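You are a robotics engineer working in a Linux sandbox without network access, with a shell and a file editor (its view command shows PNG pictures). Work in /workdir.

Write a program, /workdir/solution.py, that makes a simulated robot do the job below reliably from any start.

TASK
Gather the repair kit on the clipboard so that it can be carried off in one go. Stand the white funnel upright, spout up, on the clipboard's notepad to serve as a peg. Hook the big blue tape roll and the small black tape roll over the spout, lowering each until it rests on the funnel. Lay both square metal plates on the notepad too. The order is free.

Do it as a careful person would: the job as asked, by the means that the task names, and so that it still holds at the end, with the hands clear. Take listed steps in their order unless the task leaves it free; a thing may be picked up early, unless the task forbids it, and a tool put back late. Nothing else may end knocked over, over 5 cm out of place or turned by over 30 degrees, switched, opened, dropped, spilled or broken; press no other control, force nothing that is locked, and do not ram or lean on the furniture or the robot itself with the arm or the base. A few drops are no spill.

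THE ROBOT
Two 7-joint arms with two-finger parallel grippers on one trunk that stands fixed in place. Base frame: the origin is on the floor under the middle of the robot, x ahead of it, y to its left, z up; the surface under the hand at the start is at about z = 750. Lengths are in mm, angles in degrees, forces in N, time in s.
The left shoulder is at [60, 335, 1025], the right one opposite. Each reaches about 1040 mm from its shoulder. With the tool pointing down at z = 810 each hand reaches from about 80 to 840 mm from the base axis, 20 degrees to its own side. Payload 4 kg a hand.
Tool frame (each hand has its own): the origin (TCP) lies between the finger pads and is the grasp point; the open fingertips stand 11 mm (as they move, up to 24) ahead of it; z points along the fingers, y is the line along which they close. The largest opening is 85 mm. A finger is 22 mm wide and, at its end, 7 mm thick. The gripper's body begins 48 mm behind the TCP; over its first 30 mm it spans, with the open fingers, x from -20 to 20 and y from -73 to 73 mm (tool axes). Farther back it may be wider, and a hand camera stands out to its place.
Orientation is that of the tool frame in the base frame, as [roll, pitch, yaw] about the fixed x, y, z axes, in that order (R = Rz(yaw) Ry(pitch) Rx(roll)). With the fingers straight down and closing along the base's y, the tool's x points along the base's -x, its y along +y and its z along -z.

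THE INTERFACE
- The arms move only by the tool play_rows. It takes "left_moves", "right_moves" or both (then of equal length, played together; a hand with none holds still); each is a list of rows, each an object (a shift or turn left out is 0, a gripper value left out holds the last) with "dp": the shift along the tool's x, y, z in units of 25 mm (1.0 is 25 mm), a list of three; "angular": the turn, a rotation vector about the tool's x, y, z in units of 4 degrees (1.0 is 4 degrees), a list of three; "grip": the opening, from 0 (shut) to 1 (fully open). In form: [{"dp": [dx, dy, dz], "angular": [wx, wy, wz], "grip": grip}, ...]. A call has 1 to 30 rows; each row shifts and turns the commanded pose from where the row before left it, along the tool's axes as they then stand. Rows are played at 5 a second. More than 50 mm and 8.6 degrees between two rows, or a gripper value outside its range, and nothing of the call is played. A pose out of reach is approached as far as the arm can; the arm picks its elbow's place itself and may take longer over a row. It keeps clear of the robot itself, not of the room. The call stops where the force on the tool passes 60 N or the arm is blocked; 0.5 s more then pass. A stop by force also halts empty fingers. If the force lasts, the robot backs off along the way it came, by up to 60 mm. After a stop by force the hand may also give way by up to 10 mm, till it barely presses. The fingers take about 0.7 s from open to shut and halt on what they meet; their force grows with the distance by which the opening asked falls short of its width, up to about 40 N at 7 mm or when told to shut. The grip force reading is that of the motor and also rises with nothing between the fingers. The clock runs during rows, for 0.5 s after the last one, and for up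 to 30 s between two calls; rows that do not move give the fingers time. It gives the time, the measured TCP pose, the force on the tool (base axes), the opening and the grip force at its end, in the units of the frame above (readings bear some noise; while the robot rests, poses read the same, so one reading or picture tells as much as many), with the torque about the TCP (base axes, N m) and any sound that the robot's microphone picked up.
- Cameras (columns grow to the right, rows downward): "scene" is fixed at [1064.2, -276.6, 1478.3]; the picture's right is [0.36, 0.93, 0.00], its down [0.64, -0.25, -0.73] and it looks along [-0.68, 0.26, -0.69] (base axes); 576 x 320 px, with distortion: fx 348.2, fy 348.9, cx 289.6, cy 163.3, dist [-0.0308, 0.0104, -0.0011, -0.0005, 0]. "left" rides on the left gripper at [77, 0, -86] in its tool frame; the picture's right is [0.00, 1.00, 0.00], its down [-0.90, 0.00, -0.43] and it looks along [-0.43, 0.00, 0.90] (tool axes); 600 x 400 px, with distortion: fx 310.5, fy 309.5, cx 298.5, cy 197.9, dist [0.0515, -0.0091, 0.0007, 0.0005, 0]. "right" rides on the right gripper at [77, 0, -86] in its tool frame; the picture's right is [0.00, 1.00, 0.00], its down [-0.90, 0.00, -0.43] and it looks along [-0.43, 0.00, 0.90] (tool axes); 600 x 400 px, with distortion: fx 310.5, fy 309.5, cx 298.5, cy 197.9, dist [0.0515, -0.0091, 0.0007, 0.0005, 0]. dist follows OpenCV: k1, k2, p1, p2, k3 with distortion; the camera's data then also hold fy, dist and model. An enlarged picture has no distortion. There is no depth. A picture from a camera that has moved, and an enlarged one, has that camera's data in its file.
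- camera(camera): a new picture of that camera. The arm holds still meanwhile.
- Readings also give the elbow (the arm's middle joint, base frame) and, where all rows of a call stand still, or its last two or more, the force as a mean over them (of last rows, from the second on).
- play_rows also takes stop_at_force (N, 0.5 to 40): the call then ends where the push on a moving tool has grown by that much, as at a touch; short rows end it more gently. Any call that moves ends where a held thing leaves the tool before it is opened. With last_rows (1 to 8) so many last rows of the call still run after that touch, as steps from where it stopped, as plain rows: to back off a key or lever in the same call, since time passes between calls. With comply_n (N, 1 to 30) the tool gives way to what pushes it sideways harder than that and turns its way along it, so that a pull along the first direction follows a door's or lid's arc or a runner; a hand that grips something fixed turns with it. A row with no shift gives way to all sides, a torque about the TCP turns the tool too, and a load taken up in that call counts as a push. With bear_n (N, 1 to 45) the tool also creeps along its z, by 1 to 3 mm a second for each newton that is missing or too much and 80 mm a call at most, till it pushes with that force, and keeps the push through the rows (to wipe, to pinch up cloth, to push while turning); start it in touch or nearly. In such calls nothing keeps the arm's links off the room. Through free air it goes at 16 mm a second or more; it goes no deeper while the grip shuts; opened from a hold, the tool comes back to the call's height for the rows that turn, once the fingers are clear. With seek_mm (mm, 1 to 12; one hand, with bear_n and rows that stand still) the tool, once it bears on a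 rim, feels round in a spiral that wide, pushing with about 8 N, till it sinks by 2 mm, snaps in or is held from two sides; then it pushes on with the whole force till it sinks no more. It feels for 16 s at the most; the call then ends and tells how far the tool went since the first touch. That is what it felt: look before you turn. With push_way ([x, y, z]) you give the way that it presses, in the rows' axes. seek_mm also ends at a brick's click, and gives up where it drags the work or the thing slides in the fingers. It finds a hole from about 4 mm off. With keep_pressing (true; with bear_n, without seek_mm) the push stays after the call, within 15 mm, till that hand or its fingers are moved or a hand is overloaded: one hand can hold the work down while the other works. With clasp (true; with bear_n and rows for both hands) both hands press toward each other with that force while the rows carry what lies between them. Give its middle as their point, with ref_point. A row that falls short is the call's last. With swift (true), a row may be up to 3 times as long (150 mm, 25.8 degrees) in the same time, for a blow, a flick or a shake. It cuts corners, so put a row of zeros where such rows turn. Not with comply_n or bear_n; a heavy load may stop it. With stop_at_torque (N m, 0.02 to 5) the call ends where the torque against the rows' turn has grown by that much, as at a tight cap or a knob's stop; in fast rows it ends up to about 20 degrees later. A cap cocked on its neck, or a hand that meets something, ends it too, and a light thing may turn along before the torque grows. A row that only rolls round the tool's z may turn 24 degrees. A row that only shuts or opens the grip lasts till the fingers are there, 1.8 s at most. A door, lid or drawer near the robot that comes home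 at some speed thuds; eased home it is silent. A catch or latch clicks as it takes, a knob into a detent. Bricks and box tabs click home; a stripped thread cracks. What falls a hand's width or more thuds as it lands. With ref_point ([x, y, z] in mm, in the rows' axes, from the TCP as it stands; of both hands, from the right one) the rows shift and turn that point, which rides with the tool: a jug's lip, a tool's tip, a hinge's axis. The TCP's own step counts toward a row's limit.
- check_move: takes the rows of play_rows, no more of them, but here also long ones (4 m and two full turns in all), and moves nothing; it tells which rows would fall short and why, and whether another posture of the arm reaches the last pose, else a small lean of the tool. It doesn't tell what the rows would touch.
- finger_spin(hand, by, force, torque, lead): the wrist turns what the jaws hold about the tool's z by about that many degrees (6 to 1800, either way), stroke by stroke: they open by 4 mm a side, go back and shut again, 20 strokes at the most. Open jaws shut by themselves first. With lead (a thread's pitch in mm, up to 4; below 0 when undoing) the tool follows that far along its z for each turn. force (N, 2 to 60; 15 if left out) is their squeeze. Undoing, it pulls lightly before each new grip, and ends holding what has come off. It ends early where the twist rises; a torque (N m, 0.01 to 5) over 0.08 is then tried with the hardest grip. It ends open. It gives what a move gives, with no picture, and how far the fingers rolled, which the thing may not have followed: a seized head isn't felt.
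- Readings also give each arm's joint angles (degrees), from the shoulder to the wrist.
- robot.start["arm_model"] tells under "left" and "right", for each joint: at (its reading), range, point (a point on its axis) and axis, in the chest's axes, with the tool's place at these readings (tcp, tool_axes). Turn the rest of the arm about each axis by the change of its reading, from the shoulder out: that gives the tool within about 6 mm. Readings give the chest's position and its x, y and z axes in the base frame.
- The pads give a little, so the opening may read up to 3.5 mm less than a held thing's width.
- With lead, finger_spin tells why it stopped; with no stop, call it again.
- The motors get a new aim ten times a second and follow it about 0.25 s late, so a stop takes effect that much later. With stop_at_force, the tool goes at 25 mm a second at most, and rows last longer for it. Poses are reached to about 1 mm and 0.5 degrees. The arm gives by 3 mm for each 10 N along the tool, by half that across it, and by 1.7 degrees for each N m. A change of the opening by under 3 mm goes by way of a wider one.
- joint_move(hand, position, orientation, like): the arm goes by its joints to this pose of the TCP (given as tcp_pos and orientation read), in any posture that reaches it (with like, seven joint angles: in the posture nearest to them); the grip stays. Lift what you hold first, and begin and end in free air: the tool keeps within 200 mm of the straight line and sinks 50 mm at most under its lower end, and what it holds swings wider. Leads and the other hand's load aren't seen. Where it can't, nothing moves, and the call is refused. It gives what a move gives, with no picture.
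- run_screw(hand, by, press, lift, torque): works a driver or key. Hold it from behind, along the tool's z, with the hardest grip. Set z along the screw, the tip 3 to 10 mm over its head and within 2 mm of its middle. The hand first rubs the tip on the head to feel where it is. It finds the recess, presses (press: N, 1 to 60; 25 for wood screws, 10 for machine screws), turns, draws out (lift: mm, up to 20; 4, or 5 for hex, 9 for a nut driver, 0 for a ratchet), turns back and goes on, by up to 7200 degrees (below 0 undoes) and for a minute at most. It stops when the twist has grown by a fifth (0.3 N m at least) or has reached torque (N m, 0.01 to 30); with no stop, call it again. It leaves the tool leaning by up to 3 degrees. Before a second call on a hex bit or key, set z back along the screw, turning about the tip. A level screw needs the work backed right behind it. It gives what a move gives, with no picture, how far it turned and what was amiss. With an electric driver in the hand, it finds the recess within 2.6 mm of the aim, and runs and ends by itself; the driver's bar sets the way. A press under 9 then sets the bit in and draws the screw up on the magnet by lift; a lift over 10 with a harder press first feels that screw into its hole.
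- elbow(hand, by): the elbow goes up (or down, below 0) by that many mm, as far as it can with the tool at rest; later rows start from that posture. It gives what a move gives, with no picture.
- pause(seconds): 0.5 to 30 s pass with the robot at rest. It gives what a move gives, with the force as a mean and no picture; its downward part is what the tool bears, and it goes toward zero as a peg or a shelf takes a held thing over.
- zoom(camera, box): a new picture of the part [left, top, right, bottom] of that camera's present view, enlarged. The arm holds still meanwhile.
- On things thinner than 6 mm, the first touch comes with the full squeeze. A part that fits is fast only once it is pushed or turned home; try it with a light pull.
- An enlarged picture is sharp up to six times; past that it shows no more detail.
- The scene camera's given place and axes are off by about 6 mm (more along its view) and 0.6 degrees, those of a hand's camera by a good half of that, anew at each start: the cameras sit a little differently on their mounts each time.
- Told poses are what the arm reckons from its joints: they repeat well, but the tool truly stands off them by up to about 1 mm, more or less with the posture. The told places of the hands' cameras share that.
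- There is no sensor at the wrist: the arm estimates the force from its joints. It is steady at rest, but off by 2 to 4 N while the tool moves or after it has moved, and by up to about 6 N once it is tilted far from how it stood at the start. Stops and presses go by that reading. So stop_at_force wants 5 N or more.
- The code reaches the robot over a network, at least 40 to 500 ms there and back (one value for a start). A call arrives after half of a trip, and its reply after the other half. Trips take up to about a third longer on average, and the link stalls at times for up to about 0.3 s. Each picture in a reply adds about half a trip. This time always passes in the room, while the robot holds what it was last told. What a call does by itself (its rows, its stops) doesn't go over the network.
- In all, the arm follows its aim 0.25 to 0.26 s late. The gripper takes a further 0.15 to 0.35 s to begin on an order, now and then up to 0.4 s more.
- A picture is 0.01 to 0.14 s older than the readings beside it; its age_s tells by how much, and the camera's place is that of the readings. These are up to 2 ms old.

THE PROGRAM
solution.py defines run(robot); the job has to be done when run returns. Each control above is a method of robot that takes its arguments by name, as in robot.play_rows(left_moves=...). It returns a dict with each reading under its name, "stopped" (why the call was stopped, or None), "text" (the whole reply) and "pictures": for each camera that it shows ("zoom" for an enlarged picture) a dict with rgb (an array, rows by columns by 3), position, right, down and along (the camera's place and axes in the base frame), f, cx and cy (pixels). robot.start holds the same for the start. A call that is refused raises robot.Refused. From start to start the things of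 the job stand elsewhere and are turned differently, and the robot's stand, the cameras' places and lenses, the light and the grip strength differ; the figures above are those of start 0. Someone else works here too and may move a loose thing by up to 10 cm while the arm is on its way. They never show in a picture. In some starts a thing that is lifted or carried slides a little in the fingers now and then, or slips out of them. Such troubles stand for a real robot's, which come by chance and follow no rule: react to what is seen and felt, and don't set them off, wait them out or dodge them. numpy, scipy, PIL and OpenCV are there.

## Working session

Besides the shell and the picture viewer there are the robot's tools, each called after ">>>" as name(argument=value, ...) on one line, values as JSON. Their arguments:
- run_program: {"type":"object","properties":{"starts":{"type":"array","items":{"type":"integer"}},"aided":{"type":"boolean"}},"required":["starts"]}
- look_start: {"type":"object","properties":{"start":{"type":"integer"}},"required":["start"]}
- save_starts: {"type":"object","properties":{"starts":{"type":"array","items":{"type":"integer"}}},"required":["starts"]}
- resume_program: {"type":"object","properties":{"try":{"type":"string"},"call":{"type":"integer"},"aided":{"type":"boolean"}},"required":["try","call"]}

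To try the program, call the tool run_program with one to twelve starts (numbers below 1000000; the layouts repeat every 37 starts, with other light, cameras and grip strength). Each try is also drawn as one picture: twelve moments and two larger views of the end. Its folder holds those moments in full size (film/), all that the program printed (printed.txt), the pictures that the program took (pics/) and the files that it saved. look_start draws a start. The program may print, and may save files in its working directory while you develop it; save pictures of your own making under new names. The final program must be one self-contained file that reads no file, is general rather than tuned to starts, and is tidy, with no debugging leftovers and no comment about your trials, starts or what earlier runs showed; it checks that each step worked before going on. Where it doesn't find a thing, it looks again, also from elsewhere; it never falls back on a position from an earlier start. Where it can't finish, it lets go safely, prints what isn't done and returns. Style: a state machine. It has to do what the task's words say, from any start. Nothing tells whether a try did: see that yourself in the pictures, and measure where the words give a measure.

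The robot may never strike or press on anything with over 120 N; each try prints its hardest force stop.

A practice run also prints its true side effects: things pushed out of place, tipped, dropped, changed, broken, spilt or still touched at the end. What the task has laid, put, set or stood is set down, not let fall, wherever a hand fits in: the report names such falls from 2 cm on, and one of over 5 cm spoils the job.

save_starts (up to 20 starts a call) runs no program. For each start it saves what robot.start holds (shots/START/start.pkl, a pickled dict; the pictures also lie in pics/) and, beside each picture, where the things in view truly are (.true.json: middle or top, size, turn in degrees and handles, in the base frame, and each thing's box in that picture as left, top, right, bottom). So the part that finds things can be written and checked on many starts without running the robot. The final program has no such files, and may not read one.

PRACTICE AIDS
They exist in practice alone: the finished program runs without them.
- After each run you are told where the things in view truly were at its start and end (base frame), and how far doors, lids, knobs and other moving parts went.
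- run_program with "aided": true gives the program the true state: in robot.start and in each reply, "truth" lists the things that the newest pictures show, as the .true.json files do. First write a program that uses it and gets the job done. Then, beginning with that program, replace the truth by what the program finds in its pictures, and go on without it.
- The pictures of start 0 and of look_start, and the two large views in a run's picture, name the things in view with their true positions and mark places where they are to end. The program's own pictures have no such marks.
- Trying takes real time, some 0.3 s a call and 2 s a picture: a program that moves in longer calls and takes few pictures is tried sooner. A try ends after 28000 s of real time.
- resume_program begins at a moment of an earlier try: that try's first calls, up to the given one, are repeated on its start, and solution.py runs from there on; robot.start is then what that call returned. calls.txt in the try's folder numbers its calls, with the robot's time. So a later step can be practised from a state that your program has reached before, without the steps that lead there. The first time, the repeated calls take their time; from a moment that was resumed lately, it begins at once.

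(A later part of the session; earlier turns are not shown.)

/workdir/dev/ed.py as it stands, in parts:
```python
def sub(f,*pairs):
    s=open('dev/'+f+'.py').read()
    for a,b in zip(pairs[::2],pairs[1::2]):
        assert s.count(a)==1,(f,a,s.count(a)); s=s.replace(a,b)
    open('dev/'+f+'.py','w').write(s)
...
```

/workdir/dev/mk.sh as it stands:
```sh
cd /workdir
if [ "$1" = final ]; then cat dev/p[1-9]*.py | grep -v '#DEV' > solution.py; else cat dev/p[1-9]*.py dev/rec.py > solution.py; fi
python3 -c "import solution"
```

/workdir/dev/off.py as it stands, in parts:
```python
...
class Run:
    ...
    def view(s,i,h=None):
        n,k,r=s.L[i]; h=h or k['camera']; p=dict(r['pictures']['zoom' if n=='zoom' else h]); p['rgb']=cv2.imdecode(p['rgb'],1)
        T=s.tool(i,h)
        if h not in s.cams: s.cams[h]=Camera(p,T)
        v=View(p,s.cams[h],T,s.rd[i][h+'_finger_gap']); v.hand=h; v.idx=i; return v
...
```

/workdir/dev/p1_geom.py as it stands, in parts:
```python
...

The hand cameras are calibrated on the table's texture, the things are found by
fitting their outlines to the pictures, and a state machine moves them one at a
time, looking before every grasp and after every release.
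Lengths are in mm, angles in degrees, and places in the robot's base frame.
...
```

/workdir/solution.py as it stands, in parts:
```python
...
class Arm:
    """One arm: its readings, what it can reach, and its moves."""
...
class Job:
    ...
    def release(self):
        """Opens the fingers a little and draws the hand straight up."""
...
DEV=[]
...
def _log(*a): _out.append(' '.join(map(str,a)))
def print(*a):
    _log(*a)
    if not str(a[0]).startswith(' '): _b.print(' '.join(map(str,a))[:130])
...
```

```bash
cd /workdir && cat dev/p5_map.py dev/p6_bench.py dev/p7_arm.py
```

```text
# ----------------------------------------------------------------- obstacles

def bare_table(views, table):
    """For each view, the cells where it shows the same ribbed table as some other view."""
    def mean(image):
        return cv2.blur(image, (7, 17))

    plans = []
    for view in views:
        rgb, shown = view.plan(BENCH, table)
        grey = blur(cv2.morphologyEx(rgb.mean(2), cv2.MORPH_OPEN, disc(2)), 1.0)
        ribs = cv2.morphologyEx(grey, cv2.MORPH_CLOSE, np.ones((7, 1)))
        grooves = ((grey < 0.8 * ribs) & shown).astype(np.float32)
        usual = np.maximum(blur(grooves * ribs, 15) / (blur(grooves, 15) + 1e-3), 0.8)
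        shown &= (grey < 1.2 * usual) & (grey > 0.3) & (np.ptp(rgb, axis=2) < 0.3)
        level = mean(grey)
        plans.append((grey, level, np.sqrt(np.maximum(mean(grey * grey) - level * level, 0) + 0.03 ** 2), shown))
    bare = [np.zeros(BENCH.shape, bool) for _ in views]
    for i, j in itertools.combinations(range(len(views)), 2):
        (a, level_a, spread_a, shown_a), (b, level_b, spread_b, shown_b) = plans[i], plans[j]
        if norm(views[i].pose.p[:2] - views[j].pose.p[:2]) > 60:
            alike = (mean(a * b) - level_a * level_b > 0.75 * spread_a * spread_b) & shown_a & shown_b
            alike = cv2.morphologyEx(alike.astype(np.uint8), cv2.MORPH_OPEN, disc(8)) > 0
            bare[i] |= alike
            bare[j] |= alike
    return bare


def carve_clutter(views, table, things, cables):
    """Upper bounds on the height of all but the known things.

    A line of sight that ends on bare table, or on a known low thing, has passed over everything on its way.
    """
    bare = bare_table(views, table)
    known, low = cv2.dilate(cables.astype(np.uint8), disc(4)) > 0, np.zeros(BENCH.shape, bool)
    for thing in things:
        distance = thing.distance(BENCH.xy)
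        known |= distance < (45 if thing.shape is NOTEPAD else 10)
        low |= (distance < 0) & (thing.shape is not FUNNEL) & (thing.pose.p[2] < table + 35)
    heights = np.full(BENCH.shape, TALLEST, np.float32)
    for view, cells in zip(views, bare):
        ends = (cells | (low & view.plan(BENCH, table)[1])).astype(np.uint8)
        foot = BENCH.pixels(view.pose.p)
        for height in np.arange(0.0, 60.0, 10.0):
            shrink = 1 - height / (view.pose.p[2] - table)
            passed = cv2.warpAffine(ends, np.column_stack([np.eye(2) * shrink, foot * (1 - shrink)]), ends.shape[::-1])
            heights[(passed > 0) & (heights > height)] = height
    level = (heights == 0) | low
    near_edge = int(np.median(level.argmax(0)[level.any(0)]))
    left_edge = level.shape[1] - int(np.median(level[:, ::-1].argmax(1)[level.any(1)]))
    heights[known] = heights[:near_edge + 5] = heights[:, left_edge - 5:] = 0
    return np.maximum(cv2.dilate(cv2.erode(heights, disc(7)), disc(12)), 6.0 * cables)


class Clearance:
    """Tells how far points are, sideways, from anything that stands as high as they do."""

    LEVELS = np.concatenate([np.arange(2.0, 40.0, 3.0), np.arange(40.0, 160.0, 10.0), [TALLEST + 1]])

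    def __init__(self, heights, table):
        self.table = table
        layers = [(heights > level).astype(np.uint8) for level in self.LEVELS]
        distances = [cv2.distanceTransform(1 - solid, cv2.DIST_L2, 5) - cv2.distanceTransform(solid, cv2.DIST_L2, 5)
                     for solid in layers]
        self.distances = np.minimum(distances, 100) * BENCH.cell

    def of(self, points):
        layer = np.searchsorted(self.LEVELS[1:], points[:, 2] - self.table)
        column, row = np.clip(BENCH.pixels(points) + 0.5, 0, np.array(BENCH.shape[::-1]) - 1).astype(int).T
        return float(self.distances[layer, row, column].min())


# ----------------------------------------------------------------- the bench

class Setback(Exception):
    """A step did not work; the state machine recovers and looks again."""


class Thing:
    """A shape and where it was last seen."""

    def __init__(self, shape, pose):
        self.shape, self.pose = shape, pose

    def local(self, points):
        return (points[..., :2] - self.pose.p[:2]) @ np.linalg.inv(self.pose.R[:2, :2]).T

    def distance(self, points):
        return self.shape.distance(self.local(points))

    def top(self, points):
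        local = self.local(points)
        return self.pose.p[2] + local @ self.pose.R[2, :2] + self.shape.top(local)

    def room(self, things):
        """The distance, seen from above, to the nearest other one of the things."""
        rim = self.pose.apply(self.shape.rim)
        return min((other.distance(rim).min() for other in things if other is not self), default=np.inf)

    def covers(self, other):
        rim = self.pose.apply(self.shape.rim)
        over = rim[other.distance(rim) < -3]
        return len(over) > 0 and np.mean(over[:, 2] - other.top(over)) > 3


class Bench:
    """What a survey has found: the notepad, the things of the kit, and the room left between all else."""

    PAD_TOP = 16.0
    CLIP_REACH = -122.0

    def __init__(self, views, earlier=None):
        def hints(shape):
            return [thing.pose for thing in earlier.all(shape)] if earlier else []

        search = Search(views)
        pads = search.find(NOTEPAD, [NOMINAL_TABLE + 18])
        if not pads:
            raise Setback("the notepad is not in sight")
        self.pad = Thing(NOTEPAD, self.clip_end_first(pads[0].levelled(), search))
        self.table = self.pad.pose.p[2] - self.PAD_TOP
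        self.things = [Thing(shape, self.settle(shape, pose, views))
                       for shape, levels, count in ((PLATE, (9, 18, 28), 2), (BLUE_ROLL, (28, 48, 70), 1),
                                                    (BLACK_ROLL, (18, 35, 48, 98), 1), (FUNNEL, (0, 18), 1))
                       for pose in search.find(shape, [NOMINAL_TABLE + z for z in levels], count, hints(shape))]
        if not self.all(FUNNEL):
            self.find_funnel_by_spout(views, hints(FUNNEL))
        cables = search.features(NOMINAL_TABLE + 3)["black"] > 0.5
        self.clutter = carve_clutter(views, self.table, self.things + [self.pad], cables)
        for thing in self.things:
            self.clutter[thing.distance(BENCH.xy) < (0 if thing.shape is PLATE else 6)] = 0

    @staticmethod
    def clip_end_first(pose, search):
        """Turns the notepad's pose so that its x points away from the clip, where the dark board juts out."""
        dark = search.features(NOMINAL_TABLE + 18)["dark"]
        ends = [np.linspace((x, -90, 0), (x, 90, 0), 20) for x in (-163, 163)]
        behind, ahead = sample(dark, BENCH.pixels(pose.apply(ends))).mean(1)
        return pose if behind >= ahead else pose @ Pose((0, 0, 0), turn("z", 180))

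    def floor(self, pose):
        return self.pad.pose.p[2] if self.pad.distance(pose.p) < 0 else self.table

    def settle(self, shape, pose, views):
        """The pose refitted as lying flat on the table or the notepad, if the views bear that out."""
        air = pose.p[2] - shape.origin_height - self.floor(pose)
        most_air, share = {PLATE: (2.5, 0.9), FUNNEL: (9, 0.75)}.get(shape, (5, 0.9))
        if air < most_air and pose.tilt < 6:
            flat = fit(shape, pose.levelled().raised(-air), views, reach=3.0, spread=SLIDING)
            if air < 0 or support(shape, flat, views) > share * support(shape, pose, views):
                return flat
        return pose

    def find_funnel_by_spout(self, views, hints):
        """Finds a funnel whose rim is hidden by the rolls."""
        for guess in hints + [Pose(np.append(roll.pose.p[:2], self.floor(roll.pose)))
                              for roll in self.all(BLACK_ROLL) + self.all(BLUE_ROLL)
                              if roll.pose.p[2] > self.table + 48]:
            pose = shift_to_spout(views, guess)
            if pose:
                self.things.append(Thing(FUNNEL, pose))
                return

    def all(self, shape):
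        return [thing for thing in self.things if thing.shape is shape]

    def clearance(self, without=None):
        heights = self.clutter.copy()
        along, across = np.moveaxis(self.pad.local(BENCH.xy), -1, 0)
        heights[(np.abs(along + 150) < 30) & (np.abs(across) < 58)] = 32.0
        for thing in self.things + [self.pad]:
            if thing is not without:
                cells = thing.distance(BENCH.xy) < 0
                heights[cells] = np.maximum(heights[cells], thing.top(BENCH.xy[cells]) - self.table)
        return Clearance(heights, self.table)

    def margin_on_pad(self, shape, pose):
        """How far inside the notepad's free area a shape lies."""
        rim = pose.apply(shape.rim)
        return min(-self.pad.distance(rim).max(), self.pad.local(rim)[:, 0].min() - self.CLIP_REACH)

    def in_place(self, thing):
        """Whether a thing is where the job wants it."""
        pose = thing.pose
        height = pose.p[2] - self.pad.pose.p[2]
        if thing.shape is FUNNEL:
            upright = abs(height) < 9 and pose.tilt < 5 and thing.room(self.all(PLATE)) > -3
            return self.margin_on_pad(FUNNEL, pose) > 2 and upright
        pegs = [funnel for funnel in self.all(FUNNEL) if self.in_place(funnel)]
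        if thing.shape is PLATE:
            flat = 4 < height < 17.5 and pose.tilt < 8 and thing.room(self.all(PLATE) + self.all(FUNNEL)) > -3
            leaves_room = bool(pegs) or self.pad.local(pose.p)[0] > 75
            return self.margin_on_pad(PLATE, pose) > 1 and flat and leaves_room
        return any(norm(peg.local(pose.p)) < thing.shape.hole - 4 and abs(height - FUNNEL.seat(thing.shape)) < 15
                   for peg in pegs)

    def undone(self):
        """What the job still lacks, in words."""
        return [f"{shape.name} {wish}"
                for shape, count, wish in ((PLATE, 2, "on the notepad"), (FUNNEL, 1, "upright on the notepad"),
                                           (BLUE_ROLL, 1, "over the spout"), (BLACK_ROLL, 1, "over the spout"))
                for _ in range(count - sum(map(self.in_place, self.all(shape))))]

    def movable(self):
        """The things that are not in place yet and lie under nothing else, in the order of work."""
        return [thing for shape in (PLATE, FUNNEL, BLUE_ROLL, BLACK_ROLL) for thing in self.all(shape)
                if not self.in_place(thing) and not any(o.covers(thing) for o in self.things if o is not thing)]

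    def in_the_way(self, thing):
        """Whether a thing lies on the notepad, or on or beside another thing of the kit."""
        return self.pad.distance(thing.pose.apply(thing.shape.rim)).min() < 0 or thing.room(self.things) < 15

    def targets(self, thing):
        """The poses at which a thing would be in place, each with a cost."""
        shape = thing.shape
        if shape is BLACK_ROLL and not any(map(self.in_place, self.all(BLUE_ROLL))):
            return []
        if isinstance(shape, Roll):
            return [(0.0, Pose(np.append(peg.pose.p[:2], self.pad.pose.p[2] + FUNNEL.seat(shape)), turn("z", yaw)))
                    for peg in self.all(FUNNEL) if self.in_place(peg) for yaw in range(0, 360, 20)]
        if shape is PLATE:
            spots, yaws, room = [(0, 92, -50), (0, 92, 50)], range(0, 360, 90), 3.0
        else:
            spots, yaws, room = [(0, -37, 0), (2, -40, -30), (2, -40, 30)], range(0, 360, 20), 10.0
        others = [other for other in self.things if other is not thing]
        poses = [(cost, self.pad.pose @ Pose((x, y, shape.origin_height), turn("z", yaw)))
                 for cost, x, y in spots for yaw in yaws]
        return [(cost, pose) for cost, pose in poses
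                if all(other.distance(pose.apply(np.vstack([shape.rim, 0.5 * shape.rim]))).min() > room
                       for other in others)]

    def free_spots(self, thing):
        """Poses on the bare table, within reach of both hands, where a thing may be put in between."""
        clearance = self.clearance(without=thing)
        room, x, y = max((clearance.of(np.array([(x, y, self.table)])), x, y)
                         for x in range(420, 660, 20) for y in range(-120, 160, 20))
        return [(0.0, Pose((x, y, self.table + thing.shape.origin_height), turn("z", yaw)))
                for yaw in range(0, 360, 30) if room > thing.shape.radius]


# ---------------------------------------------------------------------- arms

def excess(value, easy, limit):
    """A cost that is 0 up to `easy`, 1 at `limit` and prohibitive beyond."""
    share = (value - easy) / (limit - easy)
    return max(share, 0.0) ** 2 if share <= 1 else IMPOSSIBLE


class Arm:
    """One arm: its readings, what it can reach, and its moves."""

    UPPER_ARM, FOREARM, WRIST_TO_TCP = 421.0, 314.0, 310.0

    def __init__(self, robot, hand, readings):
        self.robot, self.hand, self.readings = robot, hand, readings
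        self.side = SIDE[hand]
        self.shoulder = np.array([60.0, 332.0 * self.side, 1025.0])
        self.camera = Camera(robot.start["pictures"][hand], self.pose)

    @property
    def pose(self):
        return Pose(self.readings[self.hand + "_tcp_pos"], turn("xyz", self.readings[self.hand + "_orientation"]))

    @property
    def gap(self):
        return self.readings[self.hand + "_finger_gap"]

    @property
    def joints(self):
        return self.readings[self.hand + "_joint angles"]

    def posture(self, pose):
        """With the elbow up: the wrist's distance from the shoulder, its bend, and the yaw at mid-roll."""
        wrist = pose.p - self.WRIST_TO_TCP * pose.axis - self.shoulder
        reach, outward = norm(wrist), unit(wrist[:2])
        cosine = (self.FOREARM ** 2 + reach ** 2 - self.UPPER_ARM ** 2) / (2 * self.FOREARM * reach)
        dip = np.arccos(np.clip(cosine, -1, 1)) - np.arcsin(wrist[2] / reach)
        bend = -np.sin(dip) * (pose.axis[:2] @ outward) - np.cos(dip) * pose.axis[2]
        sideways = pose.axis[1] * outward[0] - pose.axis[0] * outward[1]
        skew = np.degrees(np.arctan2(sideways * np.sin(dip), max(bend, 0.3)))
        return reach, bend, heading(outward) + 180.0 - 20.0 * self.side - skew

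    def strain(self, pose):
        """A cost for a pose near the end of the arm's reach, a straight wrist or the wrist's stop."""
        reach, bend, middle = self.posture(pose)
        return (excess(reach, 680, 727) + excess(reach, 350, 270) + excess(bend, 0.4, 0.1)
                + excess(abs(wrap(split(pose)[0] - middle)), 110, 155))

    def present_yaw(self):
        """The tool's yaw, on the side of the wrist's stop that the last joint reads."""
        expected = self.posture(self.pose)[2] + self.side * (20.0 - self.joints[6])
        return expected + wrap(split(self.pose)[0] - expected)

    def yaw_for(self, pose):
        middle = self.posture(pose)[2]
        return middle + wrap(split(pose)[0] - middle)

    def rows(self, path):
        steps = [a.inverse() @ b for a, b in zip([self.pose] + path, path)]
        return [{"dp": (s.p / 25.0).tolist(), "angular": (to_rotvec(s.R) / 4.0).tolist()} for s in steps]

    def play(self, rows, **options):
        """Plays rows; returns why they were stopped, if they were."""
        for done in range(0, len(rows), MOST_ROWS):
            moves = {self.hand + "_moves": rows[done:done + MOST_ROWS]}
            self.readings.update(self.robot.play_rows(**moves, **options))
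            if self.readings["stopped"]:
                return self.readings["stopped"]
        return None

    def is_at(self, goal):
        miss = goal.change_from(self.pose)
        return norm(miss[:3]) < 6 and norm(miss[3:]) < 3

    def follow(self, path):
        stopped = self.play(self.rows(path) + [STILL])
        if stopped or not self.is_at(path[-1]):
            raise Setback(stopped or f"the {self.hand} arm fell short of its goal")

    def move(self, goal, step=30.0):
        self.follow(line(self.pose, goal, step))

    def feel(self, goal):
        """Goes slowly toward a pose; returns whether it was stopped on the way."""
        return self.play(self.rows(line(self.pose, goal, 3.0)), stop_at_force=TOUCH) is not None

    def grip(self, gap):
        self.play([{"grip": min(gap / FULL_GAP, 1.0)}])

    def wound_up(self):
        return abs(self.joints[0]) > 100 or abs(self.joints[2]) > 120

    def unwind(self):
        """Brings the shoulder back to its usual posture if it has swung round."""
        if self.wound_up():
            self.readings.update(self.robot.joint_move(
                hand=self.hand, position=self.readings[self.hand + "_tcp_pos"],
                orientation=self.readings[self.hand + "_orientation"], like=[-30, 15, 0, 85, 0, 85, 0]))

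    def look(self):
        picture = self.robot.camera(camera=self.hand)["pictures"][self.hand]
        return View(picture, self.camera, self.pose, self.gap)

    def travel(self, goal, clearance, load=None):
        """Goes to a pose over all that stands between; `load` are the points of a held thing in the tool frame."""
        start, hand = self.pose, hand_points(round(self.gap))
        body, headroom, step = (hand, 25.0, 35.0) if load is None else (np.vstack([hand, load]), 14.0, 25.0)
        berth = min([headroom + 8] + [clearance.of(pose.raised(30).apply(body)) - 3 for pose in (start, goal)])
        spin = self.yaw_for(goal) - self.present_yaw()

        def lift(pose):
            points = pose.apply(body)
            return next(rise for rise in itertools.count(0, 5)
                        if clearance.of(points + UP * (rise - headroom)) >= berth)

        # A load is kept as low as it can be, so that it has not far to fall.
        climb = 0.0 if load is None else goal.p[2] - start.p[2]
        begin, end = start.raised(min(climb, 0)), goal.raised(min(-climb, 0))
        ways = [line(begin, end, step, spin)]
        for shift in circle(90, 0, 8):
            via = begin.shifted(shift)
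            ways.append(line(begin, via, step) + line(via, end, step, spin))
        best_cost, best = np.inf, None
        for way in sorted(ways, key=len):
            if 0.2 * len(way) < best_cost:
                way = [begin] + way
                lifts = ndimage.maximum_filter1d([lift(pose) for pose in way], 3)
                way = [pose.raised(rise) for pose, rise in zip(way, lifts)]
                cost = 0.2 * len(way) + 0.03 * lifts.max() + min(max(map(self.strain, way[1:])), 30)
                if cost < best_cost:
                    best_cost, best = cost, way
        corners = [start] + best + [goal]
        self.follow([pose for a, b in zip(corners, corners[1:]) for pose in line(a, b, step + 5, turn_step=8.4)])
```

```bash
cd /workdir && cat dev/p8_job.py; echo ------; cat dev/rec.py
```

```text
# ------------------------------------------------------------------ planning

class Grasp:
    """A way to hold a shape: the tool's pose in the shape's frame, with the openings before and during the hold."""

    def __init__(self, pinch, depth, yaw, lean, width, opening, cost):
        rotation = tool_rotation(yaw, lean)
        corner_drop = 11.0 * abs(rotation[2, 0])
        ahead = (depth / 2 - corner_drop) / -rotation[2, 2] - tip_length(width)
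        self.tool = Pose(np.array(pinch) + ahead * rotation[:, 2], rotation)
        self.depth, self.width, self.opening, self.cost = depth, width, opening, cost


@functools.lru_cache(maxsize=None)
def grasps(shape):
    """Plates are held across, the funnel by its spout, the small roll from outside and the big one by its wall."""
    yaws = range(0, 360, 20)
    if shape is PLATE:
        across = [Grasp((x, 0, -3), 6, yaw, lean, 80, FULL_GAP, (x / 14) ** 2 + abs(lean) / 6)
                  for x in (0, -8, 8, -16, 16, -24, 24) for yaw in (0, 180) for lean in (0, -6, 6, -12, 12, -20, 20)]
        # Two studs serve where the edges leave no room for a finger.
        return across + [Grasp((side * x, side * y, 3.5), 5, yaw + back, 0, width, width + 8, 4.0)
                         for x, y, yaw, width in ((30, 0, 0, 60), (0, 25, 90, 70)) for side in (1, -1) for back in (0, 180)]
    if shape is FUNNEL:
        return [Grasp((0, 0, 102), 40, yaw, lean, 18, 45, lean / 40) for yaw in yaws for lean in (0, 15, 28)]
    if shape is BLACK_ROLL:
        return [Grasp((0, 0, -8), 16, yaw, lean, 62, 80, abs(lean - 12) / 40) for yaw in yaws for lean in (0, 12, 28)]
    # The hand has to lean, or its linkage would come down on the spout.
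    return [Grasp(turn("z", yaw) @ (0, side * radius, -depth / 2), depth, yaw, 27, 20, opening, cost)
            for radius, depth, opening, cost in ((47, 15, 40, 0.0), (48, 11, 27, 2.0)) for yaw in yaws for side in (1, -1)]


def crowding(clearance, tool, gap):
    """A cost for the hand being near, or in, something; only its fingertips may come very close."""
    points = hand_points(gap)
    tips = points[:, 2] > -15
    room = min(3 * clearance.of(tool.apply(points[tips])), clearance.of(tool.apply(points[~tips])))
    return 8 * np.exp(-room / 10) if room > 0 else 8 - 0.8 * room


class Plan:
    """Which arm takes a thing, with which grasp, and the pose at which it is to be set down."""

    def __init__(self, cost, thing, arm, grasp, target):
        self.cost, self.thing, self.arm, self.grasp, self.target = cost, thing, arm, grasp, target
        self.hover = 0.0
        self.put_aside = False

    @property
    def pick(self):
        return self.thing.pose @ self.grasp.tool


def over_spout(target):
    return target.p[2] > NOMINAL_TABLE + 50


def best_target(arm, tool, hold, gap, targets, clearance, limit=IMPOSSIBLE):
    """The cheapest (cost, target) for a thing that is held at `tool`, if one costs less than the limit."""
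    best = limit, None
    for cost, target in targets:
        place = target @ hold
        cost += arm.strain(place)
        if cost < best[0]:
            spin = arm.yaw_for(place) - arm.yaw_for(tool)
            cost += abs(spin) / 100 + arm.strain(place.raised(110 if over_spout(target) else 40))
            if cost < best[0] and not over_spout(target):
                cost += crowding(clearance, place, gap)
            if cost < best[0]:
                cost += max(map(arm.strain, line(tool.raised(40), place.raised(40), 100, spin, turn_step=25)))
            if cost < best[0]:
                best = cost, target
    return best


def best_plan(bench, thing, targets, arms, failed):
    """The cheapest plan that takes a thing to one of the targets, away from tool poses that have failed."""
    clearance = bench.clearance(without=thing)
    picks = []
    for arm, grasp in itertools.product(arms, grasps(thing.shape)):
        tool = thing.pose @ grasp.tool
        cost = grasp.cost + arm.strain(tool) + arm.strain(tool.raised(grasp.depth + 25))
        if cost < IMPOSSIBLE:
            cost += crowding(clearance, tool, grasp.opening)
            cost += sum(3 * np.exp(-(norm(tool.change_from(other)) / 12) ** 2) for other in failed)
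            picks.append((cost, arm, grasp, tool))
    best = None
    for cost, arm, grasp, tool in sorted(picks, key=first):
        limit = (best.cost if best else IMPOSSIBLE) - cost
        if limit > 0:
            more, target = best_target(arm, tool, grasp.tool, grasp.width, targets, clearance, limit)
            if target:
                best = Plan(cost + more, thing, arm, grasp, target)
    return best


# --------------------------------------------------------- the state machine

class State(enum.Enum):
    SURVEY = enum.auto()
    CHOOSE = enum.auto()
    APPROACH = enum.auto()
    GRASP = enum.auto()
    CARRY = enum.auto()
    AIM = enum.auto()
    LOWER = enum.auto()
    RELEASE = enum.auto()
    VERIFY = enum.auto()
    RECOVER = enum.auto()
    FINISH = enum.auto()
    DONE = enum.auto()


class Job:
    """Each state is the method of its name, and returns the next state."""

    MOST_SETBACKS, MOST_STEPS = 20, 300
    # x, distance from the bench's middle line, z, yaw and lean for the left hand; mirrored for the right.
    SURVEY_STATIONS = ((450, 250, 1090, 20, 0), (580, 150, 1090, 65, 12), (450, 150, 1090, 105, 18),
                       (560, 250, 1090, 170, 20), (600, 260, 1085, 265, 6))
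    REST_STATION = (420, 590, 1110, 195, 0)
    MIDDLE_LINE = -45.0

    def __init__(self, robot):
        self.robot = robot
        self.readings = dict(robot.start)
        self.arms = [Arm(robot, hand, self.readings) for hand in HANDS]
        self.first_views = [View(robot.start["pictures"][arm.hand], arm.camera, arm.pose, arm.gap)
                            for arm in self.arms]
        self.bench = self.plan = None
        self.hold = None  # The tool's pose in the frame of the held thing.
        self.surveyed = False
        self.setbacks = self.detours = 0
        self.failed = []

    def run(self):
        state = State.SURVEY
        for steps in itertools.count():
            if state is State.DONE:
                return
            if self.hold is None and (self.setbacks > self.MOST_SETBACKS or steps > self.MOST_STEPS):
                state = State.FINISH
            try:
                state = getattr(self, state.name.lower())()
            except (Setback, self.robot.Refused) as trouble:
                print(f"{state.name.lower()}: {trouble}")
                self.setbacks += 1
                state = State.DONE if state is State.FINISH else State.RECOVER

    # Helpers

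    def go_aloft(self, arm, station):
        """Takes an empty hand to a station high above the bench."""
        x, y, z, yaw, lean = station
        goal = Pose((x, self.MIDDLE_LINE + arm.side * y, z), tool_rotation(arm.side * yaw, lean))
        if arm.is_at(goal):
            return
        if self.bench:
            arm.travel(goal, self.bench.clearance())
        else:
            arm.follow(line(arm.pose, goal, 45, arm.yaw_for(goal) - arm.present_yaw()))

    def innermost_first(self):
        return sorted(self.arms, key=lambda arm: arm.side * arm.pose.p[1])

    def holding(self):
        return self.hold is not None and -7 < self.plan.arm.gap - self.plan.grasp.width < 4

    def track(self):
        """Corrects the planned thing's pose from a close view, and checks that it is still about there."""
        thing, views = self.plan.thing, [self.plan.arm.look()]
        shape = thing.shape
        pose = fit(shape, thing.pose, views, reach=5.0, spread=SLIDING)
        backing = support(shape, pose, views)
        DEV.append(("track " + shape.name, 0, backing, pose))  #DEV
        if backing < 0.6:
            backing, pose = best_fit(shape, pose, views)
            pose = self.bench.settle(shape, pose, views)
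            DEV.append(("retrack " + shape.name, 0, backing, pose))  #DEV
        if backing < 0.5 or norm(pose.change_from(thing.pose)) > 10:
            self.failed.append(self.plan.pick)
            raise Setback(f"the {shape.name} is not where it was expected")
        thing.pose = pose

    def inspect_load(self):
        """Checks that the thing is still held and measures how it sits in the fingers."""
        arm, grasp, shape = self.plan.arm, self.plan.grasp, self.plan.thing.shape
        if not self.holding():
            raise Setback(f"the {shape.name} has left the fingers")
        if shape is FUNNEL and arm.gap < grasp.width - 1:
            # The spout tapers, so the opening tells how far it has slid down.
            self.hold = grasp.tool.raised((grasp.width - arm.gap) / FUNNEL.TAPER)
        views = [arm.look()]
        pose = fit(shape, arm.pose @ self.hold.inverse(), views, reach=6.0, spread=(5, 5, 5, 4, 4, 4))
        DEV.append(("held " + shape.name, 0, support(shape, pose, views), pose))  #DEV
        if support(shape, pose, views) > 0.55:
            self.hold = pose.inverse() @ arm.pose

    def redirect(self, targets):
        """Gives the held thing the best of some other targets; returns whether one is in reach."""
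        plan = self.plan
        _, target = best_target(plan.arm, plan.arm.pose, self.hold, plan.grasp.width, targets,
                                self.bench.clearance(without=plan.thing))
        plan.target = target or plan.target
        return target is not None

    # States

    def survey(self):
        """Looks at the whole bench from several places, a little different after every setback."""
        views = self.first_views
        angle = 2.4 * self.setbacks
        change = np.array([15 * np.cos(angle) - 15, 25 * np.sin(angle), 0, 10 * np.sin(angle), 0])
        for station in self.SURVEY_STATIONS:
            for arm in self.innermost_first():
                self.go_aloft(arm, station + change)
                if arm.gap < FULL_GAP - 2:
                    arm.grip(FULL_GAP)
            views = views + [arm.look() for arm in self.arms]
        if self.first_views:
            calibrate(views)
            self.first_views = []
        self.bench = Bench(views, self.bench)
        self.surveyed = True
        return State.CHOOSE

    def choose(self):
        """Plans the next transfer: into place if that can be done, else to a free spot on the table."""
        bench = self.bench
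        if not bench.undone():
            return State.FINISH if self.surveyed else State.SURVEY
        plans = []
        for thing in bench.movable():
            self.plan = best_plan(bench, thing, bench.targets(thing), self.arms, self.failed)
            if self.plan and self.plan.cost < AWKWARD:
                return State.APPROACH
            plans += [(self.plan.cost, self.plan)] if self.plan else []
        if not self.surveyed:
            return State.SURVEY
        for thing in bench.movable():
            if bench.targets(thing) or bench.in_the_way(thing):
                detour = best_plan(bench, thing, bench.free_spots(thing), self.arms, self.failed)
                plans += [(detour.cost + AWKWARD * (1 + self.detours), detour)] if detour else []
        if not plans:
            raise Setback("no way to get: " + ", ".join(bench.undone()))
        self.detours += 1
        _, self.plan = min(plans, key=first)
        return State.APPROACH

    def approach(self):
        """Brings the open hand just above the thing, looking twice on the way."""
        plan, arm = self.plan, self.plan.arm
        self.surveyed = False
        for other in self.arms:
            if other is not arm or other.wound_up():
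                self.go_aloft(other, self.REST_STATION)
                other.unwind()
        arm.travel((plan.pick @ Pose((0, 0, -50))).raised(plan.grasp.depth + 35), self.bench.clearance())
        self.track()
        arm.move(plan.pick.shifted(plan.thing.pose.axis * (plan.grasp.depth + 22)))
        self.track()
        return State.GRASP

    def grasp(self):
        """Feels down around the thing, shuts the fingers and lifts it off."""
        plan, arm, thing = self.plan, self.plan.arm, self.plan.thing
        up = thing.pose.axis
        if abs(arm.gap - plan.grasp.opening) > 3:
            arm.grip(plan.grasp.opening)
        above = plan.pick.shifted(up * (plan.grasp.depth + 8))
        arm.move(above)
        if thing.shape is PLATE:
            # The fingertips find the table, then leave room to grow as they shut.
            arm.feel(plan.pick.shifted(-8 * up))
            arm.move(arm.pose.shifted(2.2 * up))
        else:
            arm.feel(plan.pick)
        if (arm.pose.p - plan.pick.p) @ up < 0.6 * plan.grasp.depth:
            arm.grip(0)
            self.hold = thing.pose.inverse() @ arm.pose
            if self.holding():
                arm.move(arm.pose.raised(16), step=8)
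                return State.CARRY
            self.hold = None
            arm.grip(plan.grasp.opening)
        self.failed.append(plan.pick)
        arm.move(above)
        raise Setback(f"the fingers did not get round the {thing.shape.name}")

    def carry(self):
        """Takes the thing to just above its target; a roll goes above the spout."""
        plan, shape = self.plan, self.plan.thing.shape
        self.inspect_load()
        clearance = self.bench.clearance(without=plan.thing)
        room_to_slide = plan.grasp.depth / 2
        underside = np.vstack([shape.rim * k for k in (1, 0.7, 0.4, 0.1)]) - UP * (shape.origin_height + room_to_slide)
        plan.hover = 9 + next(rise for rise in itertools.count(3, 4)
                              if clearance.of(plan.target.raised(rise).apply(underside)) > 0)
        plan.arm.travel(plan.target.raised(plan.hover) @ self.hold, clearance, self.hold.inverse().apply(underside))
        self.inspect_load()
        return State.AIM if over_spout(plan.target) else State.LOWER

    def aim(self):
        """Finds the spout by looking through the held roll's hole."""
        plan, arm = self.plan, self.plan.arm
        funnel, = self.bench.all(FUNNEL)
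        roll = plan.target.raised(plan.hover)
        eye, hole = (roll @ self.hold @ arm.camera.mount).p, roll.p - UP * plan.thing.shape.height / 2
        below = hole[2] - funnel.pose.p[2] - FUNNEL.height
        arm.move((roll @ self.hold).shifted((eye - hole) * [1, 1, 0] * below / (eye[2] - hole[2])))
        pose = shift_to_spout([arm.look()], funnel.pose.levelled())
        if not pose:
            raise Setback("the spout is not under the roll")
        funnel.pose = pose
        plan.target = plan.target.shifted((pose.p - plan.target.p) * [1, 1, 0])
        return State.LOWER

    def lower(self):
        """Lines the thing up with its target and lowers it until it rests."""
        plan, arm, shape = self.plan, self.plan.arm, self.plan.thing.shape
        place = plan.target @ self.hold
        arm.move(place.raised(plan.hover))
        # A roll that is pressed beyond its seat would push the light funnel aside.
        rests = arm.feel(place.raised(0 if over_spout(plan.target) else -25)) or over_spout(plan.target)
        short = arm.pose.p[2] - place.p[2]
        print("   lower", rests, round(short, 1))  #DEV
        if not self.holding():
            raise Setback(f"the {shape.name} has left the fingers")
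        if not plan.put_aside and (short > 22 or not rests):
            arm.move(place.raised(plan.hover), step=10)
            raise Setback(f"the {shape.name} did not come to rest in its place")
        return State.RELEASE

    def release(self):
        """Opens the fingers a little and draws the hand straight up."""
        plan, arm, thing = self.plan, self.plan.arm, self.plan.thing
        thing.pose = plan.target
        self.hold = None
        arm.grip(plan.grasp.width + (4.5 if thing.shape is BLUE_ROLL else 14))
        arm.move(arm.pose.raised(plan.grasp.depth + 15), step=8)
        return State.VERIFY

    def verify(self):
        """Looks at where the thing has come to rest."""
        plan, arm = self.plan, self.plan.arm
        arm.move(arm.pose.raised(plan.hover))
        if arm.gap < FULL_GAP - 2:
            arm.grip(FULL_GAP)
        self.track()
        return State.SURVEY if plan.put_aside else State.CHOOSE

    def recover(self):
        """Puts down whatever is still held, takes the hand up and looks at the bench again."""
        plan = self.plan
        if self.hold is not None:
            plan.arm.grip(0)
        if self.holding() and not plan.put_aside:
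            plan.put_aside = True
            self.failed.append(plan.pick)
            if self.redirect(self.bench.free_spots(plan.thing)):
                return State.CARRY
        if self.hold is not None:
            arm, self.hold = plan.arm, None
            if arm.gap > 4:
                arm.feel(arm.pose.raised(self.bench.table + 8 - arm.pose.p[2]))
                arm.grip(arm.gap + 12)
            arm.move(arm.pose.raised(max(self.bench.table + 180 - arm.pose.p[2], 30)))
        return State.SURVEY

    def finish(self):
        """Reports, and takes the hands away."""
        undone = self.bench.undone() if self.bench else ["anything, as the notepad was not found"]
        print("Not done: " + "; ".join(undone) if undone else "The repair kit is gathered on the clipboard.")
        for arm in self.innermost_first():
            self.go_aloft(arm, self.REST_STATION)
        return State.DONE


def run(robot):
    Job(robot).run()
------


# ---- dev recorder
import pickle as _pk, time as _tm, builtins as _b, traceback as _tb
DEV=[]
np.set_printoptions(precision=1,suppress=True,linewidth=170)
_out=[]
def _log(*a): _out.append(' '.join(map(str,a)))
def print(*a):
    _log(*a)
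    if not str(a[0]).startswith(' '): _b.print(' '.join(map(str,a))[:130])
class _Rec:
    def __init__(s,robot):
        s._r=robot; s.start=robot.start; s.Refused=robot.Refused
        if robot.start['time_s']>0:
            s.start=dict(robot.play_rows(left_moves=[{'grip':1.0}],right_moves=[{'grip':1.0}])); s.start['pictures']={h:robot.camera(camera=h)['pictures'][h] for h in HANDS}
        s.log=[('start',{},s._pack(s.start))]
    def _pack(s,r):
        r=dict(r); r.pop('text',None)
        r['pictures']={c:{**p,'rgb':cv2.imencode('.png',p['rgb'])[1]} for c,p in r.get('pictures',{}).items()}
        return r
    def __getattr__(s,n):
        f=getattr(s._r,n)
        def g(**k):
            r=f(**k); s.log.append((n,k,s._pack(r))); return r
        return g
def _wrap(name):
    f=getattr(Job,name)
    def g(s):
        DEV.clear(); t=_tm.process_time(); _log('>',name,'call',len(s.robot.log),'t',s.readings['time_s'])
        try: return f(s)
        finally:
            for n,sc,b,p in DEV:
                if name!='survey' or b>.5: _log('     ',n,sc,round(b,2),p.p,'tilt %.1f'%p.tilt)
            s.robot.log[-1][2].setdefault('dev',[]).extend((n,sc,b,p.p,p.R) for n,sc,b,p in DEV)
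            if name=='survey' and s.bench:
                _log('   table',round(s.bench.table,1),[a.camera.mount.change_from(a.camera.told_mount) for a in s.arms])
                for th in s.bench.things: _log('   *',th.shape.name,th.pose.p,'tilt %.1f'%th.pose.tilt,s.bench.in_place(th))
            if name=='choose' and s.plan:
                p=s.plan; _log('   plan',p.thing.shape.name,p.arm.hand,'cost %.1f'%p.cost,p.grasp.tool.p,'yaw %.0f'%split(p.pick)[0],split(p.pick)[1],'->',p.target.p,'yaw %.0f'%split(p.target@p.grasp.tool)[0],'cpu %.1f'%(_tm.process_time()-t))
            if name in('grasp','lower') and s.plan: _log('   gap',s.plan.arm.gap,s.plan.arm.joints,None if s.hold is None else (s.plan.grasp.tool.inverse()@s.hold).change_from(Pose([0,0,0])))
    setattr(Job,name,g)
for _s in State:
    if hasattr(Job,_s.name.lower()): _wrap(_s.name.lower())
_run=run
def run(robot):
    r=_Rec(robot)
    try: _run(r)
    except Exception: _log(_tb.format_exc()); raise
    finally: _pk.dump(r.log,open('log.pkl','wb')); open('dev.txt','w').write('\n'.join(_out)+'\n')

# ---- dev: simulated drops
DROPS=4
_job=[None]; _st={'n':0,'rng':None}
_play=Arm.play; _travel=Arm.travel; _init=Job.__init__
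def _i(s,robot):
    _init(s,robot); _job[0]=s; _st['rng']=np.random.default_rng(int(abs(sum(robot.start['left_tcp_pos']))*10))
Job.__init__=_i
PROB={PLATE:0.5,FUNNEL:0.4,BLUE_ROLL:.5,BLACK_ROLL:.5}
LAST=False
def _t(s,goal,clearance,load=None):
    j=_job[0]
    if load is not None and _st['n']<DROPS and _st['rng'].random()<PROB[j.plan.thing.shape]:
        _st['n']+=1; _st['armed']=True; PROB[j.plan.thing.shape]*=0 if LAST else 0.6
    return _travel(s,goal,clearance,load)
def _p(s,rows,**o):
    if _st.pop('armed',False):
        k=int(_st['rng'].integers(2,len(rows)-1)); j=_job[0]; sh=j.plan.thing.shape
        if LAST: k=len(rows)
        _play(s,rows[:k]); _play(s,[{'grip':min((j.plan.grasp.width+(40 if sh is FUNNEL else 7))/85,1)}])
        _log('   DROP',sh.name,k,len(rows),(s.pose@j.hold.inverse()).p)
        _play(s,s.rows(line(s.pose,s.pose.raised(40),20))); _play(s,[{'grip':0}])
        return 'sim drop of '+sh.name
    return _play(s,rows,**o)
Arm.travel=_t; Arm.play=_p
```

```bash
cd /workdir && cat dev/ed.py && python3 - <<'E'
import sys; sys.path.insert(0,'dev')
from ed import sub
sub('dev/p1_geom.py','''The hand cameras are calibrated on the table's texture, the things are found by
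fitting their outlines to the pictures, and a state machine moves them one at a
time, looking before every grasp and after every release.''','''The hand cameras survey the bench and are calibrated on their own fingers and on
the things in view. The things are found by fitting their outlines to the
pictures, and a state machine moves them one at a time, looking before every
grasp and after every release. A last survey checks the whole kit.''')
E
sh dev/mk.sh final; awk 'length>120{print FILENAME": "FNR": "length}' solution.py; python3 -m pyflakes solution.py; python3 - <<'E'
import ast,re
src=open('/workdir/solution.py').read()
t=ast.parse(src)
names=set()
for n in ast.walk(t):
    if isinstance(n,(ast.FunctionDef,ast.ClassDef)): names.add(n.name)
    if isinstance(n,ast.Name) and isinstance(n.ctx,ast.Store): names.add(n.id)
    if isinstance(n,ast.Attribute) and isinstance(n.ctx,ast.Store): names.add(n.attr)
    if isinstance(n,ast.arg): names.add(n.arg)
for n in sorted(names):
    if len(re.findall(r'\b'+n+r'\b',src))<2: print('once',n)
E
```

```text
def sub(f,*pairs):
    s=open('dev/'+f+'.py').read()
    for a,b in zip(pairs[::2],pairs[1::2]):
        assert s.count(a)==1,(f,a,s.count(a)); s=s.replace(a,b)
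    open('dev/'+f+'.py','w').write(s)
def cut(f,a,b,new):
    s=open('dev/'+f+'.py').read(); i=s.index(a); j=s.index(b,i) if b else len(s)
    open('dev/'+f+'.py','w').write(s[:i]+new+s[j:])
solution.py: 158: 122
solution.py: 1053: 124
solution.py: 1060: 123
once __matmul__
once _xy
once aim
once approach
once carry
once choose
once finish
once recover
once verifyTraceback (most recent call last):
  File "<stdin>", line 3, in <module>
  File "/workdir/dev/ed.py", line 2, in sub
    s=open('dev/'+f+'.py').read()
      ~~~~^^^^^^^^^^^^^^^^
FileNotFoundError: [Errno 2] No such file or directory: 'dev/dev/p1_geom.py.py'
python3.13: No module named pyflakes
```

```bash
cd /workdir && python3 - <<'E'
import sys; sys.path.insert(0,'dev')
from ed import sub
sub('p1_geom','''The hand cameras are calibrated on the table's texture, the things are found by
fitting their outlines to the pictures, and a state machine moves them one at a
time, looking before every grasp and after every release.''','''The hand cameras survey the bench and are calibrated on their own fingers and on
the things in view. The things are found by fitting their outlines to the
pictures, and a state machine moves them one at a time, looking before every
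grasp and after every release. A last survey checks the whole kit.''')
sub('p2_hand','''    linkage = np.array([(h, t - 40), (h + 14, t - 38), (h + 31, t - 44), (68, -86), (min(h, 20), -86), (min(h, 20), -54)])
''','''    linkage = np.array([(h, t - 40), (h + 14, t - 38), (h + 31, t - 44),
                        (68, -86), (min(h, 20), -86), (min(h, 20), -54)])
''')
sub('p8_job','''    """Plates are held across, the funnel by its spout, the small roll from outside and the big one by its wall."""
''','''    """The ways to hold a shape.

    A plate is held across its edges or two studs, the funnel by its spout,
    the small roll from outside and the big roll by its wall.
    """
''','''                         for x, y, yaw, width in ((30, 0, 0, 60), (0, 25, 90, 70)) for side in (1, -1) for back in (0, 180)]
''','''                         for x, y, yaw, width in ((30, 0, 0, 60), (0, 25, 90, 70))
                         for side in (1, -1) for back in (0, 180)]
''','''            for radius, depth, opening, cost in ((47, 15, 40, 0.0), (48, 11, 27, 2.0)) for yaw in yaws for side in (1, -1)]
''','''            for radius, depth, opening, cost in ((47, 15, 40, 0.0), (48, 11, 27, 2.0))
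            for yaw in yaws for side in (1, -1)]
''','''        undone = self.bench.undone() if self.bench else ["anything, as the notepad was not found"]
''','''        undone = self.bench.undone() if self.bench else ["the whole job, as the notepad was not found"]
        if not undone and not self.surveyed:
            undone = ["the last check of the kit"]
''')
E
sed -i 's/^DROPS=4/DROPS=0/' dev/rec.py
sh dev/mk.sh final; awk 'length>120{print FILENAME": "FNR": "length}' solution.py; grep -n "DEV\|print" solution.py; wc solution.py; cp solution.py dev/final_v1.py
```

```text
1184:                print(f"{state.name.lower()}: {trouble}")
1409:        print("Not done: " + "; ".join(undone) if undone else "The repair kit is gathered on the clipboard.")
 1416  7746 65003 solution.py
```

```bash
cd /workdir && sh dev/mk.sh && cat >> solution.py <<'E'
_n=[0]
def _w(s):
    _n[0]+=1
    _log('   wound?',s.hand,s.joints)
    return _n[0]<8
Arm.wound_up=_w
E
python3 -c "import solution"
```

```text
(no output)
```

>>> run_program(starts=[69], aided=true)

```text
start 69: the program ran to its end; ended at 274 s after 149 calls; force stops 0; side effects: none; picture: runs/017_start69/film.png
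truly, at the start (base frame, mm): funnel middle [756.0, -130.0, 812.0], turned -16.0 degrees; notepad middle [488.0, -310.0, 760.0], turned 94.0 degrees; masking tape middle [480.0, -70.0, 762.0], turned 90.0 degrees; insulating tape middle [662.0, 91.0, 759.0], turned -141.0 degrees; adapter plate middle [422.0, 58.0, 757.0], turned 72.0 degrees; adapter plate middle [529.0, 194.0, 757.0], turned 156.0 degrees; clipboard middle [497.0, -325.0, 756.0], turned 92.0 degrees; black air line middle [455.0, 252.0, 753.0]; clipboard clip middle [501.0, -444.0, 769.0], turned to -0.4 degrees (shut 0.0, open 45.0); spray bottle trigger middle [837.0, 200.0, 975.0], turned to -0.0 degrees (shut 0.0, open 20.0)
truly, at the end (base frame, mm): funnel middle [500.0, -348.0, 828.0], turned -24.0 degrees; notepad middle [488.0, -310.0, 760.0], turned 94.0 degrees; masking tape middle [491.0, -344.0, 811.0], turned 96.0 degrees; insulating tape middle [491.0, -344.0, 837.0], turned -142.0 degrees; adapter plate middle [432.0, -218.0, 773.0], turned 94.0 degrees; adapter plate middle [533.0, -214.0, 773.0], turned -177.0 degrees; clipboard clip middle [501.0, -444.0, 769.0], turned to -0.4 degrees (shut 0.0, open 45.0); grey data lead middle [571.0, -805.0, 752.0]
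truly, parts that move: clipboard clip turns from 0 (shut) to 45 (open) degrees: -0.4 at the start, -0.6 to -0.4 on the way, -0.4 at the end; spray bottle trigger turns from 0 (shut) to 20 (open) degrees: -0 at the start, -0 to -0 on the way, -0 at the end; dial turns from 0 (shut) to 355 (open) degrees: 0 at the start, 0 to 0 on the way, 0 at the end
The repair kit is gathered on the clipboard.
```

```bash
cd /workdir && grep -n "wound\|\* " runs/017_start69/dev.txt; grep -n joint_move runs/017_start69/calls.txt | cut -c1-250
```

```text
14:   * plate [421.9  58.  757.9] tilt 0.0 False
15:   * plate [528.8 194.  757.9] tilt 0.0 False
16:   * blue tape roll [479.5 -69.9 774.9] tilt 0.0 False
17:   * black tape roll [661.7  90.7 768.9] tilt 0.0 False
18:   * funnel [ 745.9 -127.2  749.9] tilt 0.0 False
22:   wound? left [-13.7, 14.7, 24.0, 78.5, -6.2, 88.1, 22.1]
23:   wound? right [2.3, 32.6, -7.8, 55.3, 10.2, 92.4, -93.4]
24:   wound? right [-51.1, 23.4, -18.3, 66.2, 7.5, 91.9, 19.5]
41:   wound? left [-40.0, 15.0, -12.0, 77.6, 2.9, 87.6, 13.2]
42:   wound? right [-16.0, 40.0, -46.0, 114.5, 40.3, 43.1, 39.3]
43:   wound? right [-57.5, 24.3, -29.2, 66.6, 11.6, 91.6, 16.1]
60:   wound? left [-39.9, 15.0, -12.0, 77.6, 2.9, 87.6, 13.2]
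61:   wound? right [-4.6, 43.5, -28.8, 95.2, 25.6, 48.4, -32.1]
78:   wound? left [-39.9, 15.0, -12.0, 77.6, 2.9, 87.6, 13.2]
79:   wound? right [-52.0, 23.3, -56.7, 108.2, 15.9, 46.1, 23.2]
98:   wound? left [-39.9, 15.0, -11.9, 77.6, 2.9, 87.6, 13.2]
99:   wound? right [-50.6, 54.3, -75.8, 76.9, 25.0, 81.5, 82.6]
136:   * plate [ 532.5 -214.7  773.9] tilt 0.0 True
137:   * plate [ 431.6 -217.8  773.9] tilt 0.0 True
138:   * blue tape roll [ 490.2 -343.7  822.9] tilt 1.0 True
139:   * black tape roll [ 490.8 -343.5  846.1] tilt 2.3 True
140:   * funnel [ 489.3 -344.2  765.9] tilt 0.0 True
22:22 46.2 s joint_move
24:24 50.6 s joint_move
43:43 78.4 s joint_move
45:45 84.5 s joint_move
64:64 114.0 s joint_move
```

View /workdir/runs/017_start69/film.png

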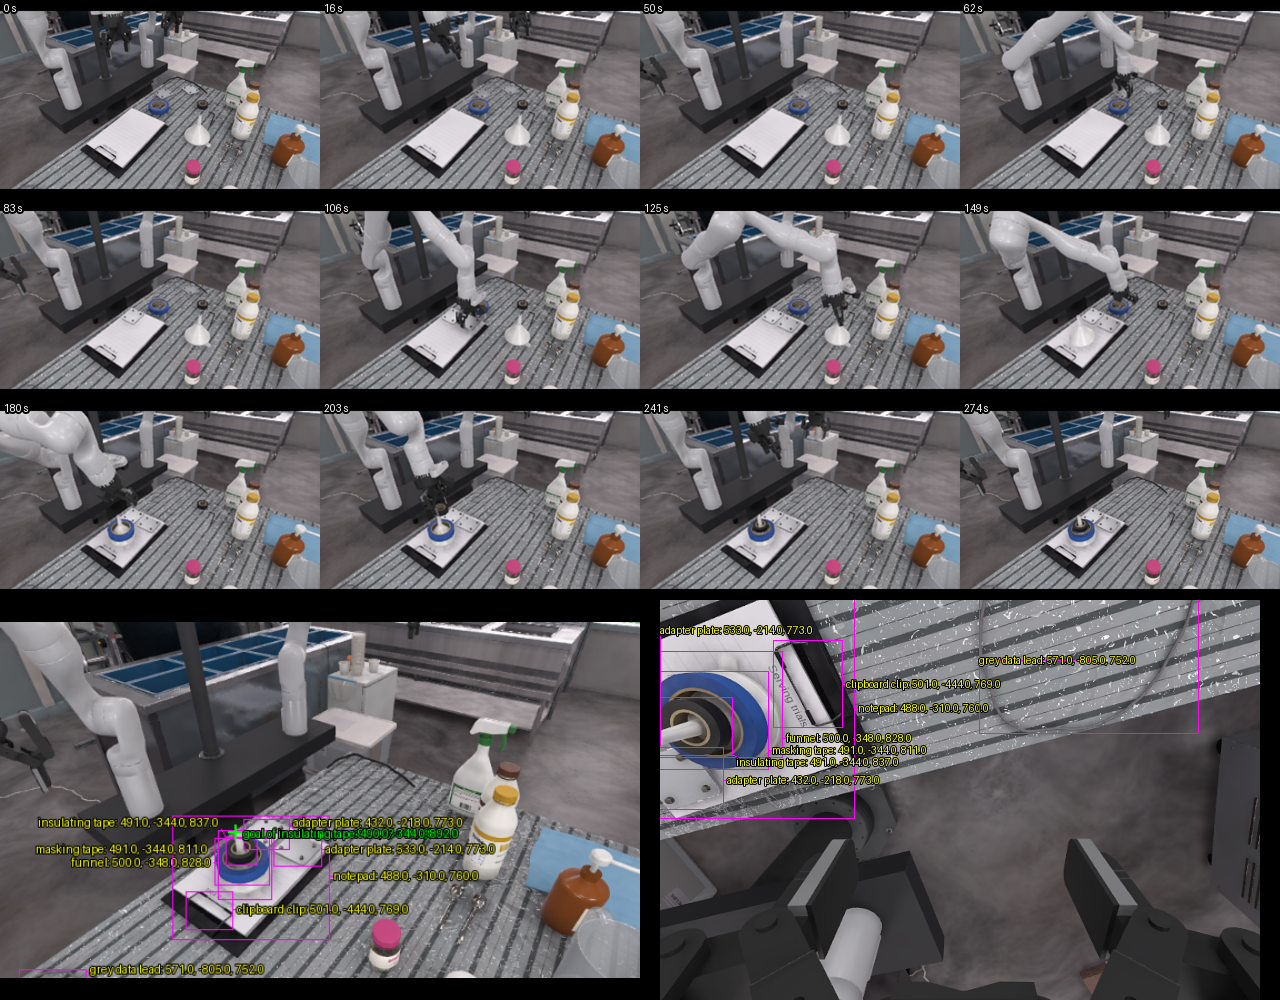

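```bash
cd /workdir && ls runs | tail -3 && sh dev/mk.sh final && cmp solution.py dev/final_v1.py && grep -c "DEV\|_log\|pickle\|open(" solution.py; tail -5 solution.py
```

```text
016_start65
016_start68
017_start69
0
        return State.DONE


def run(robot):
    Job(robot).run()
```

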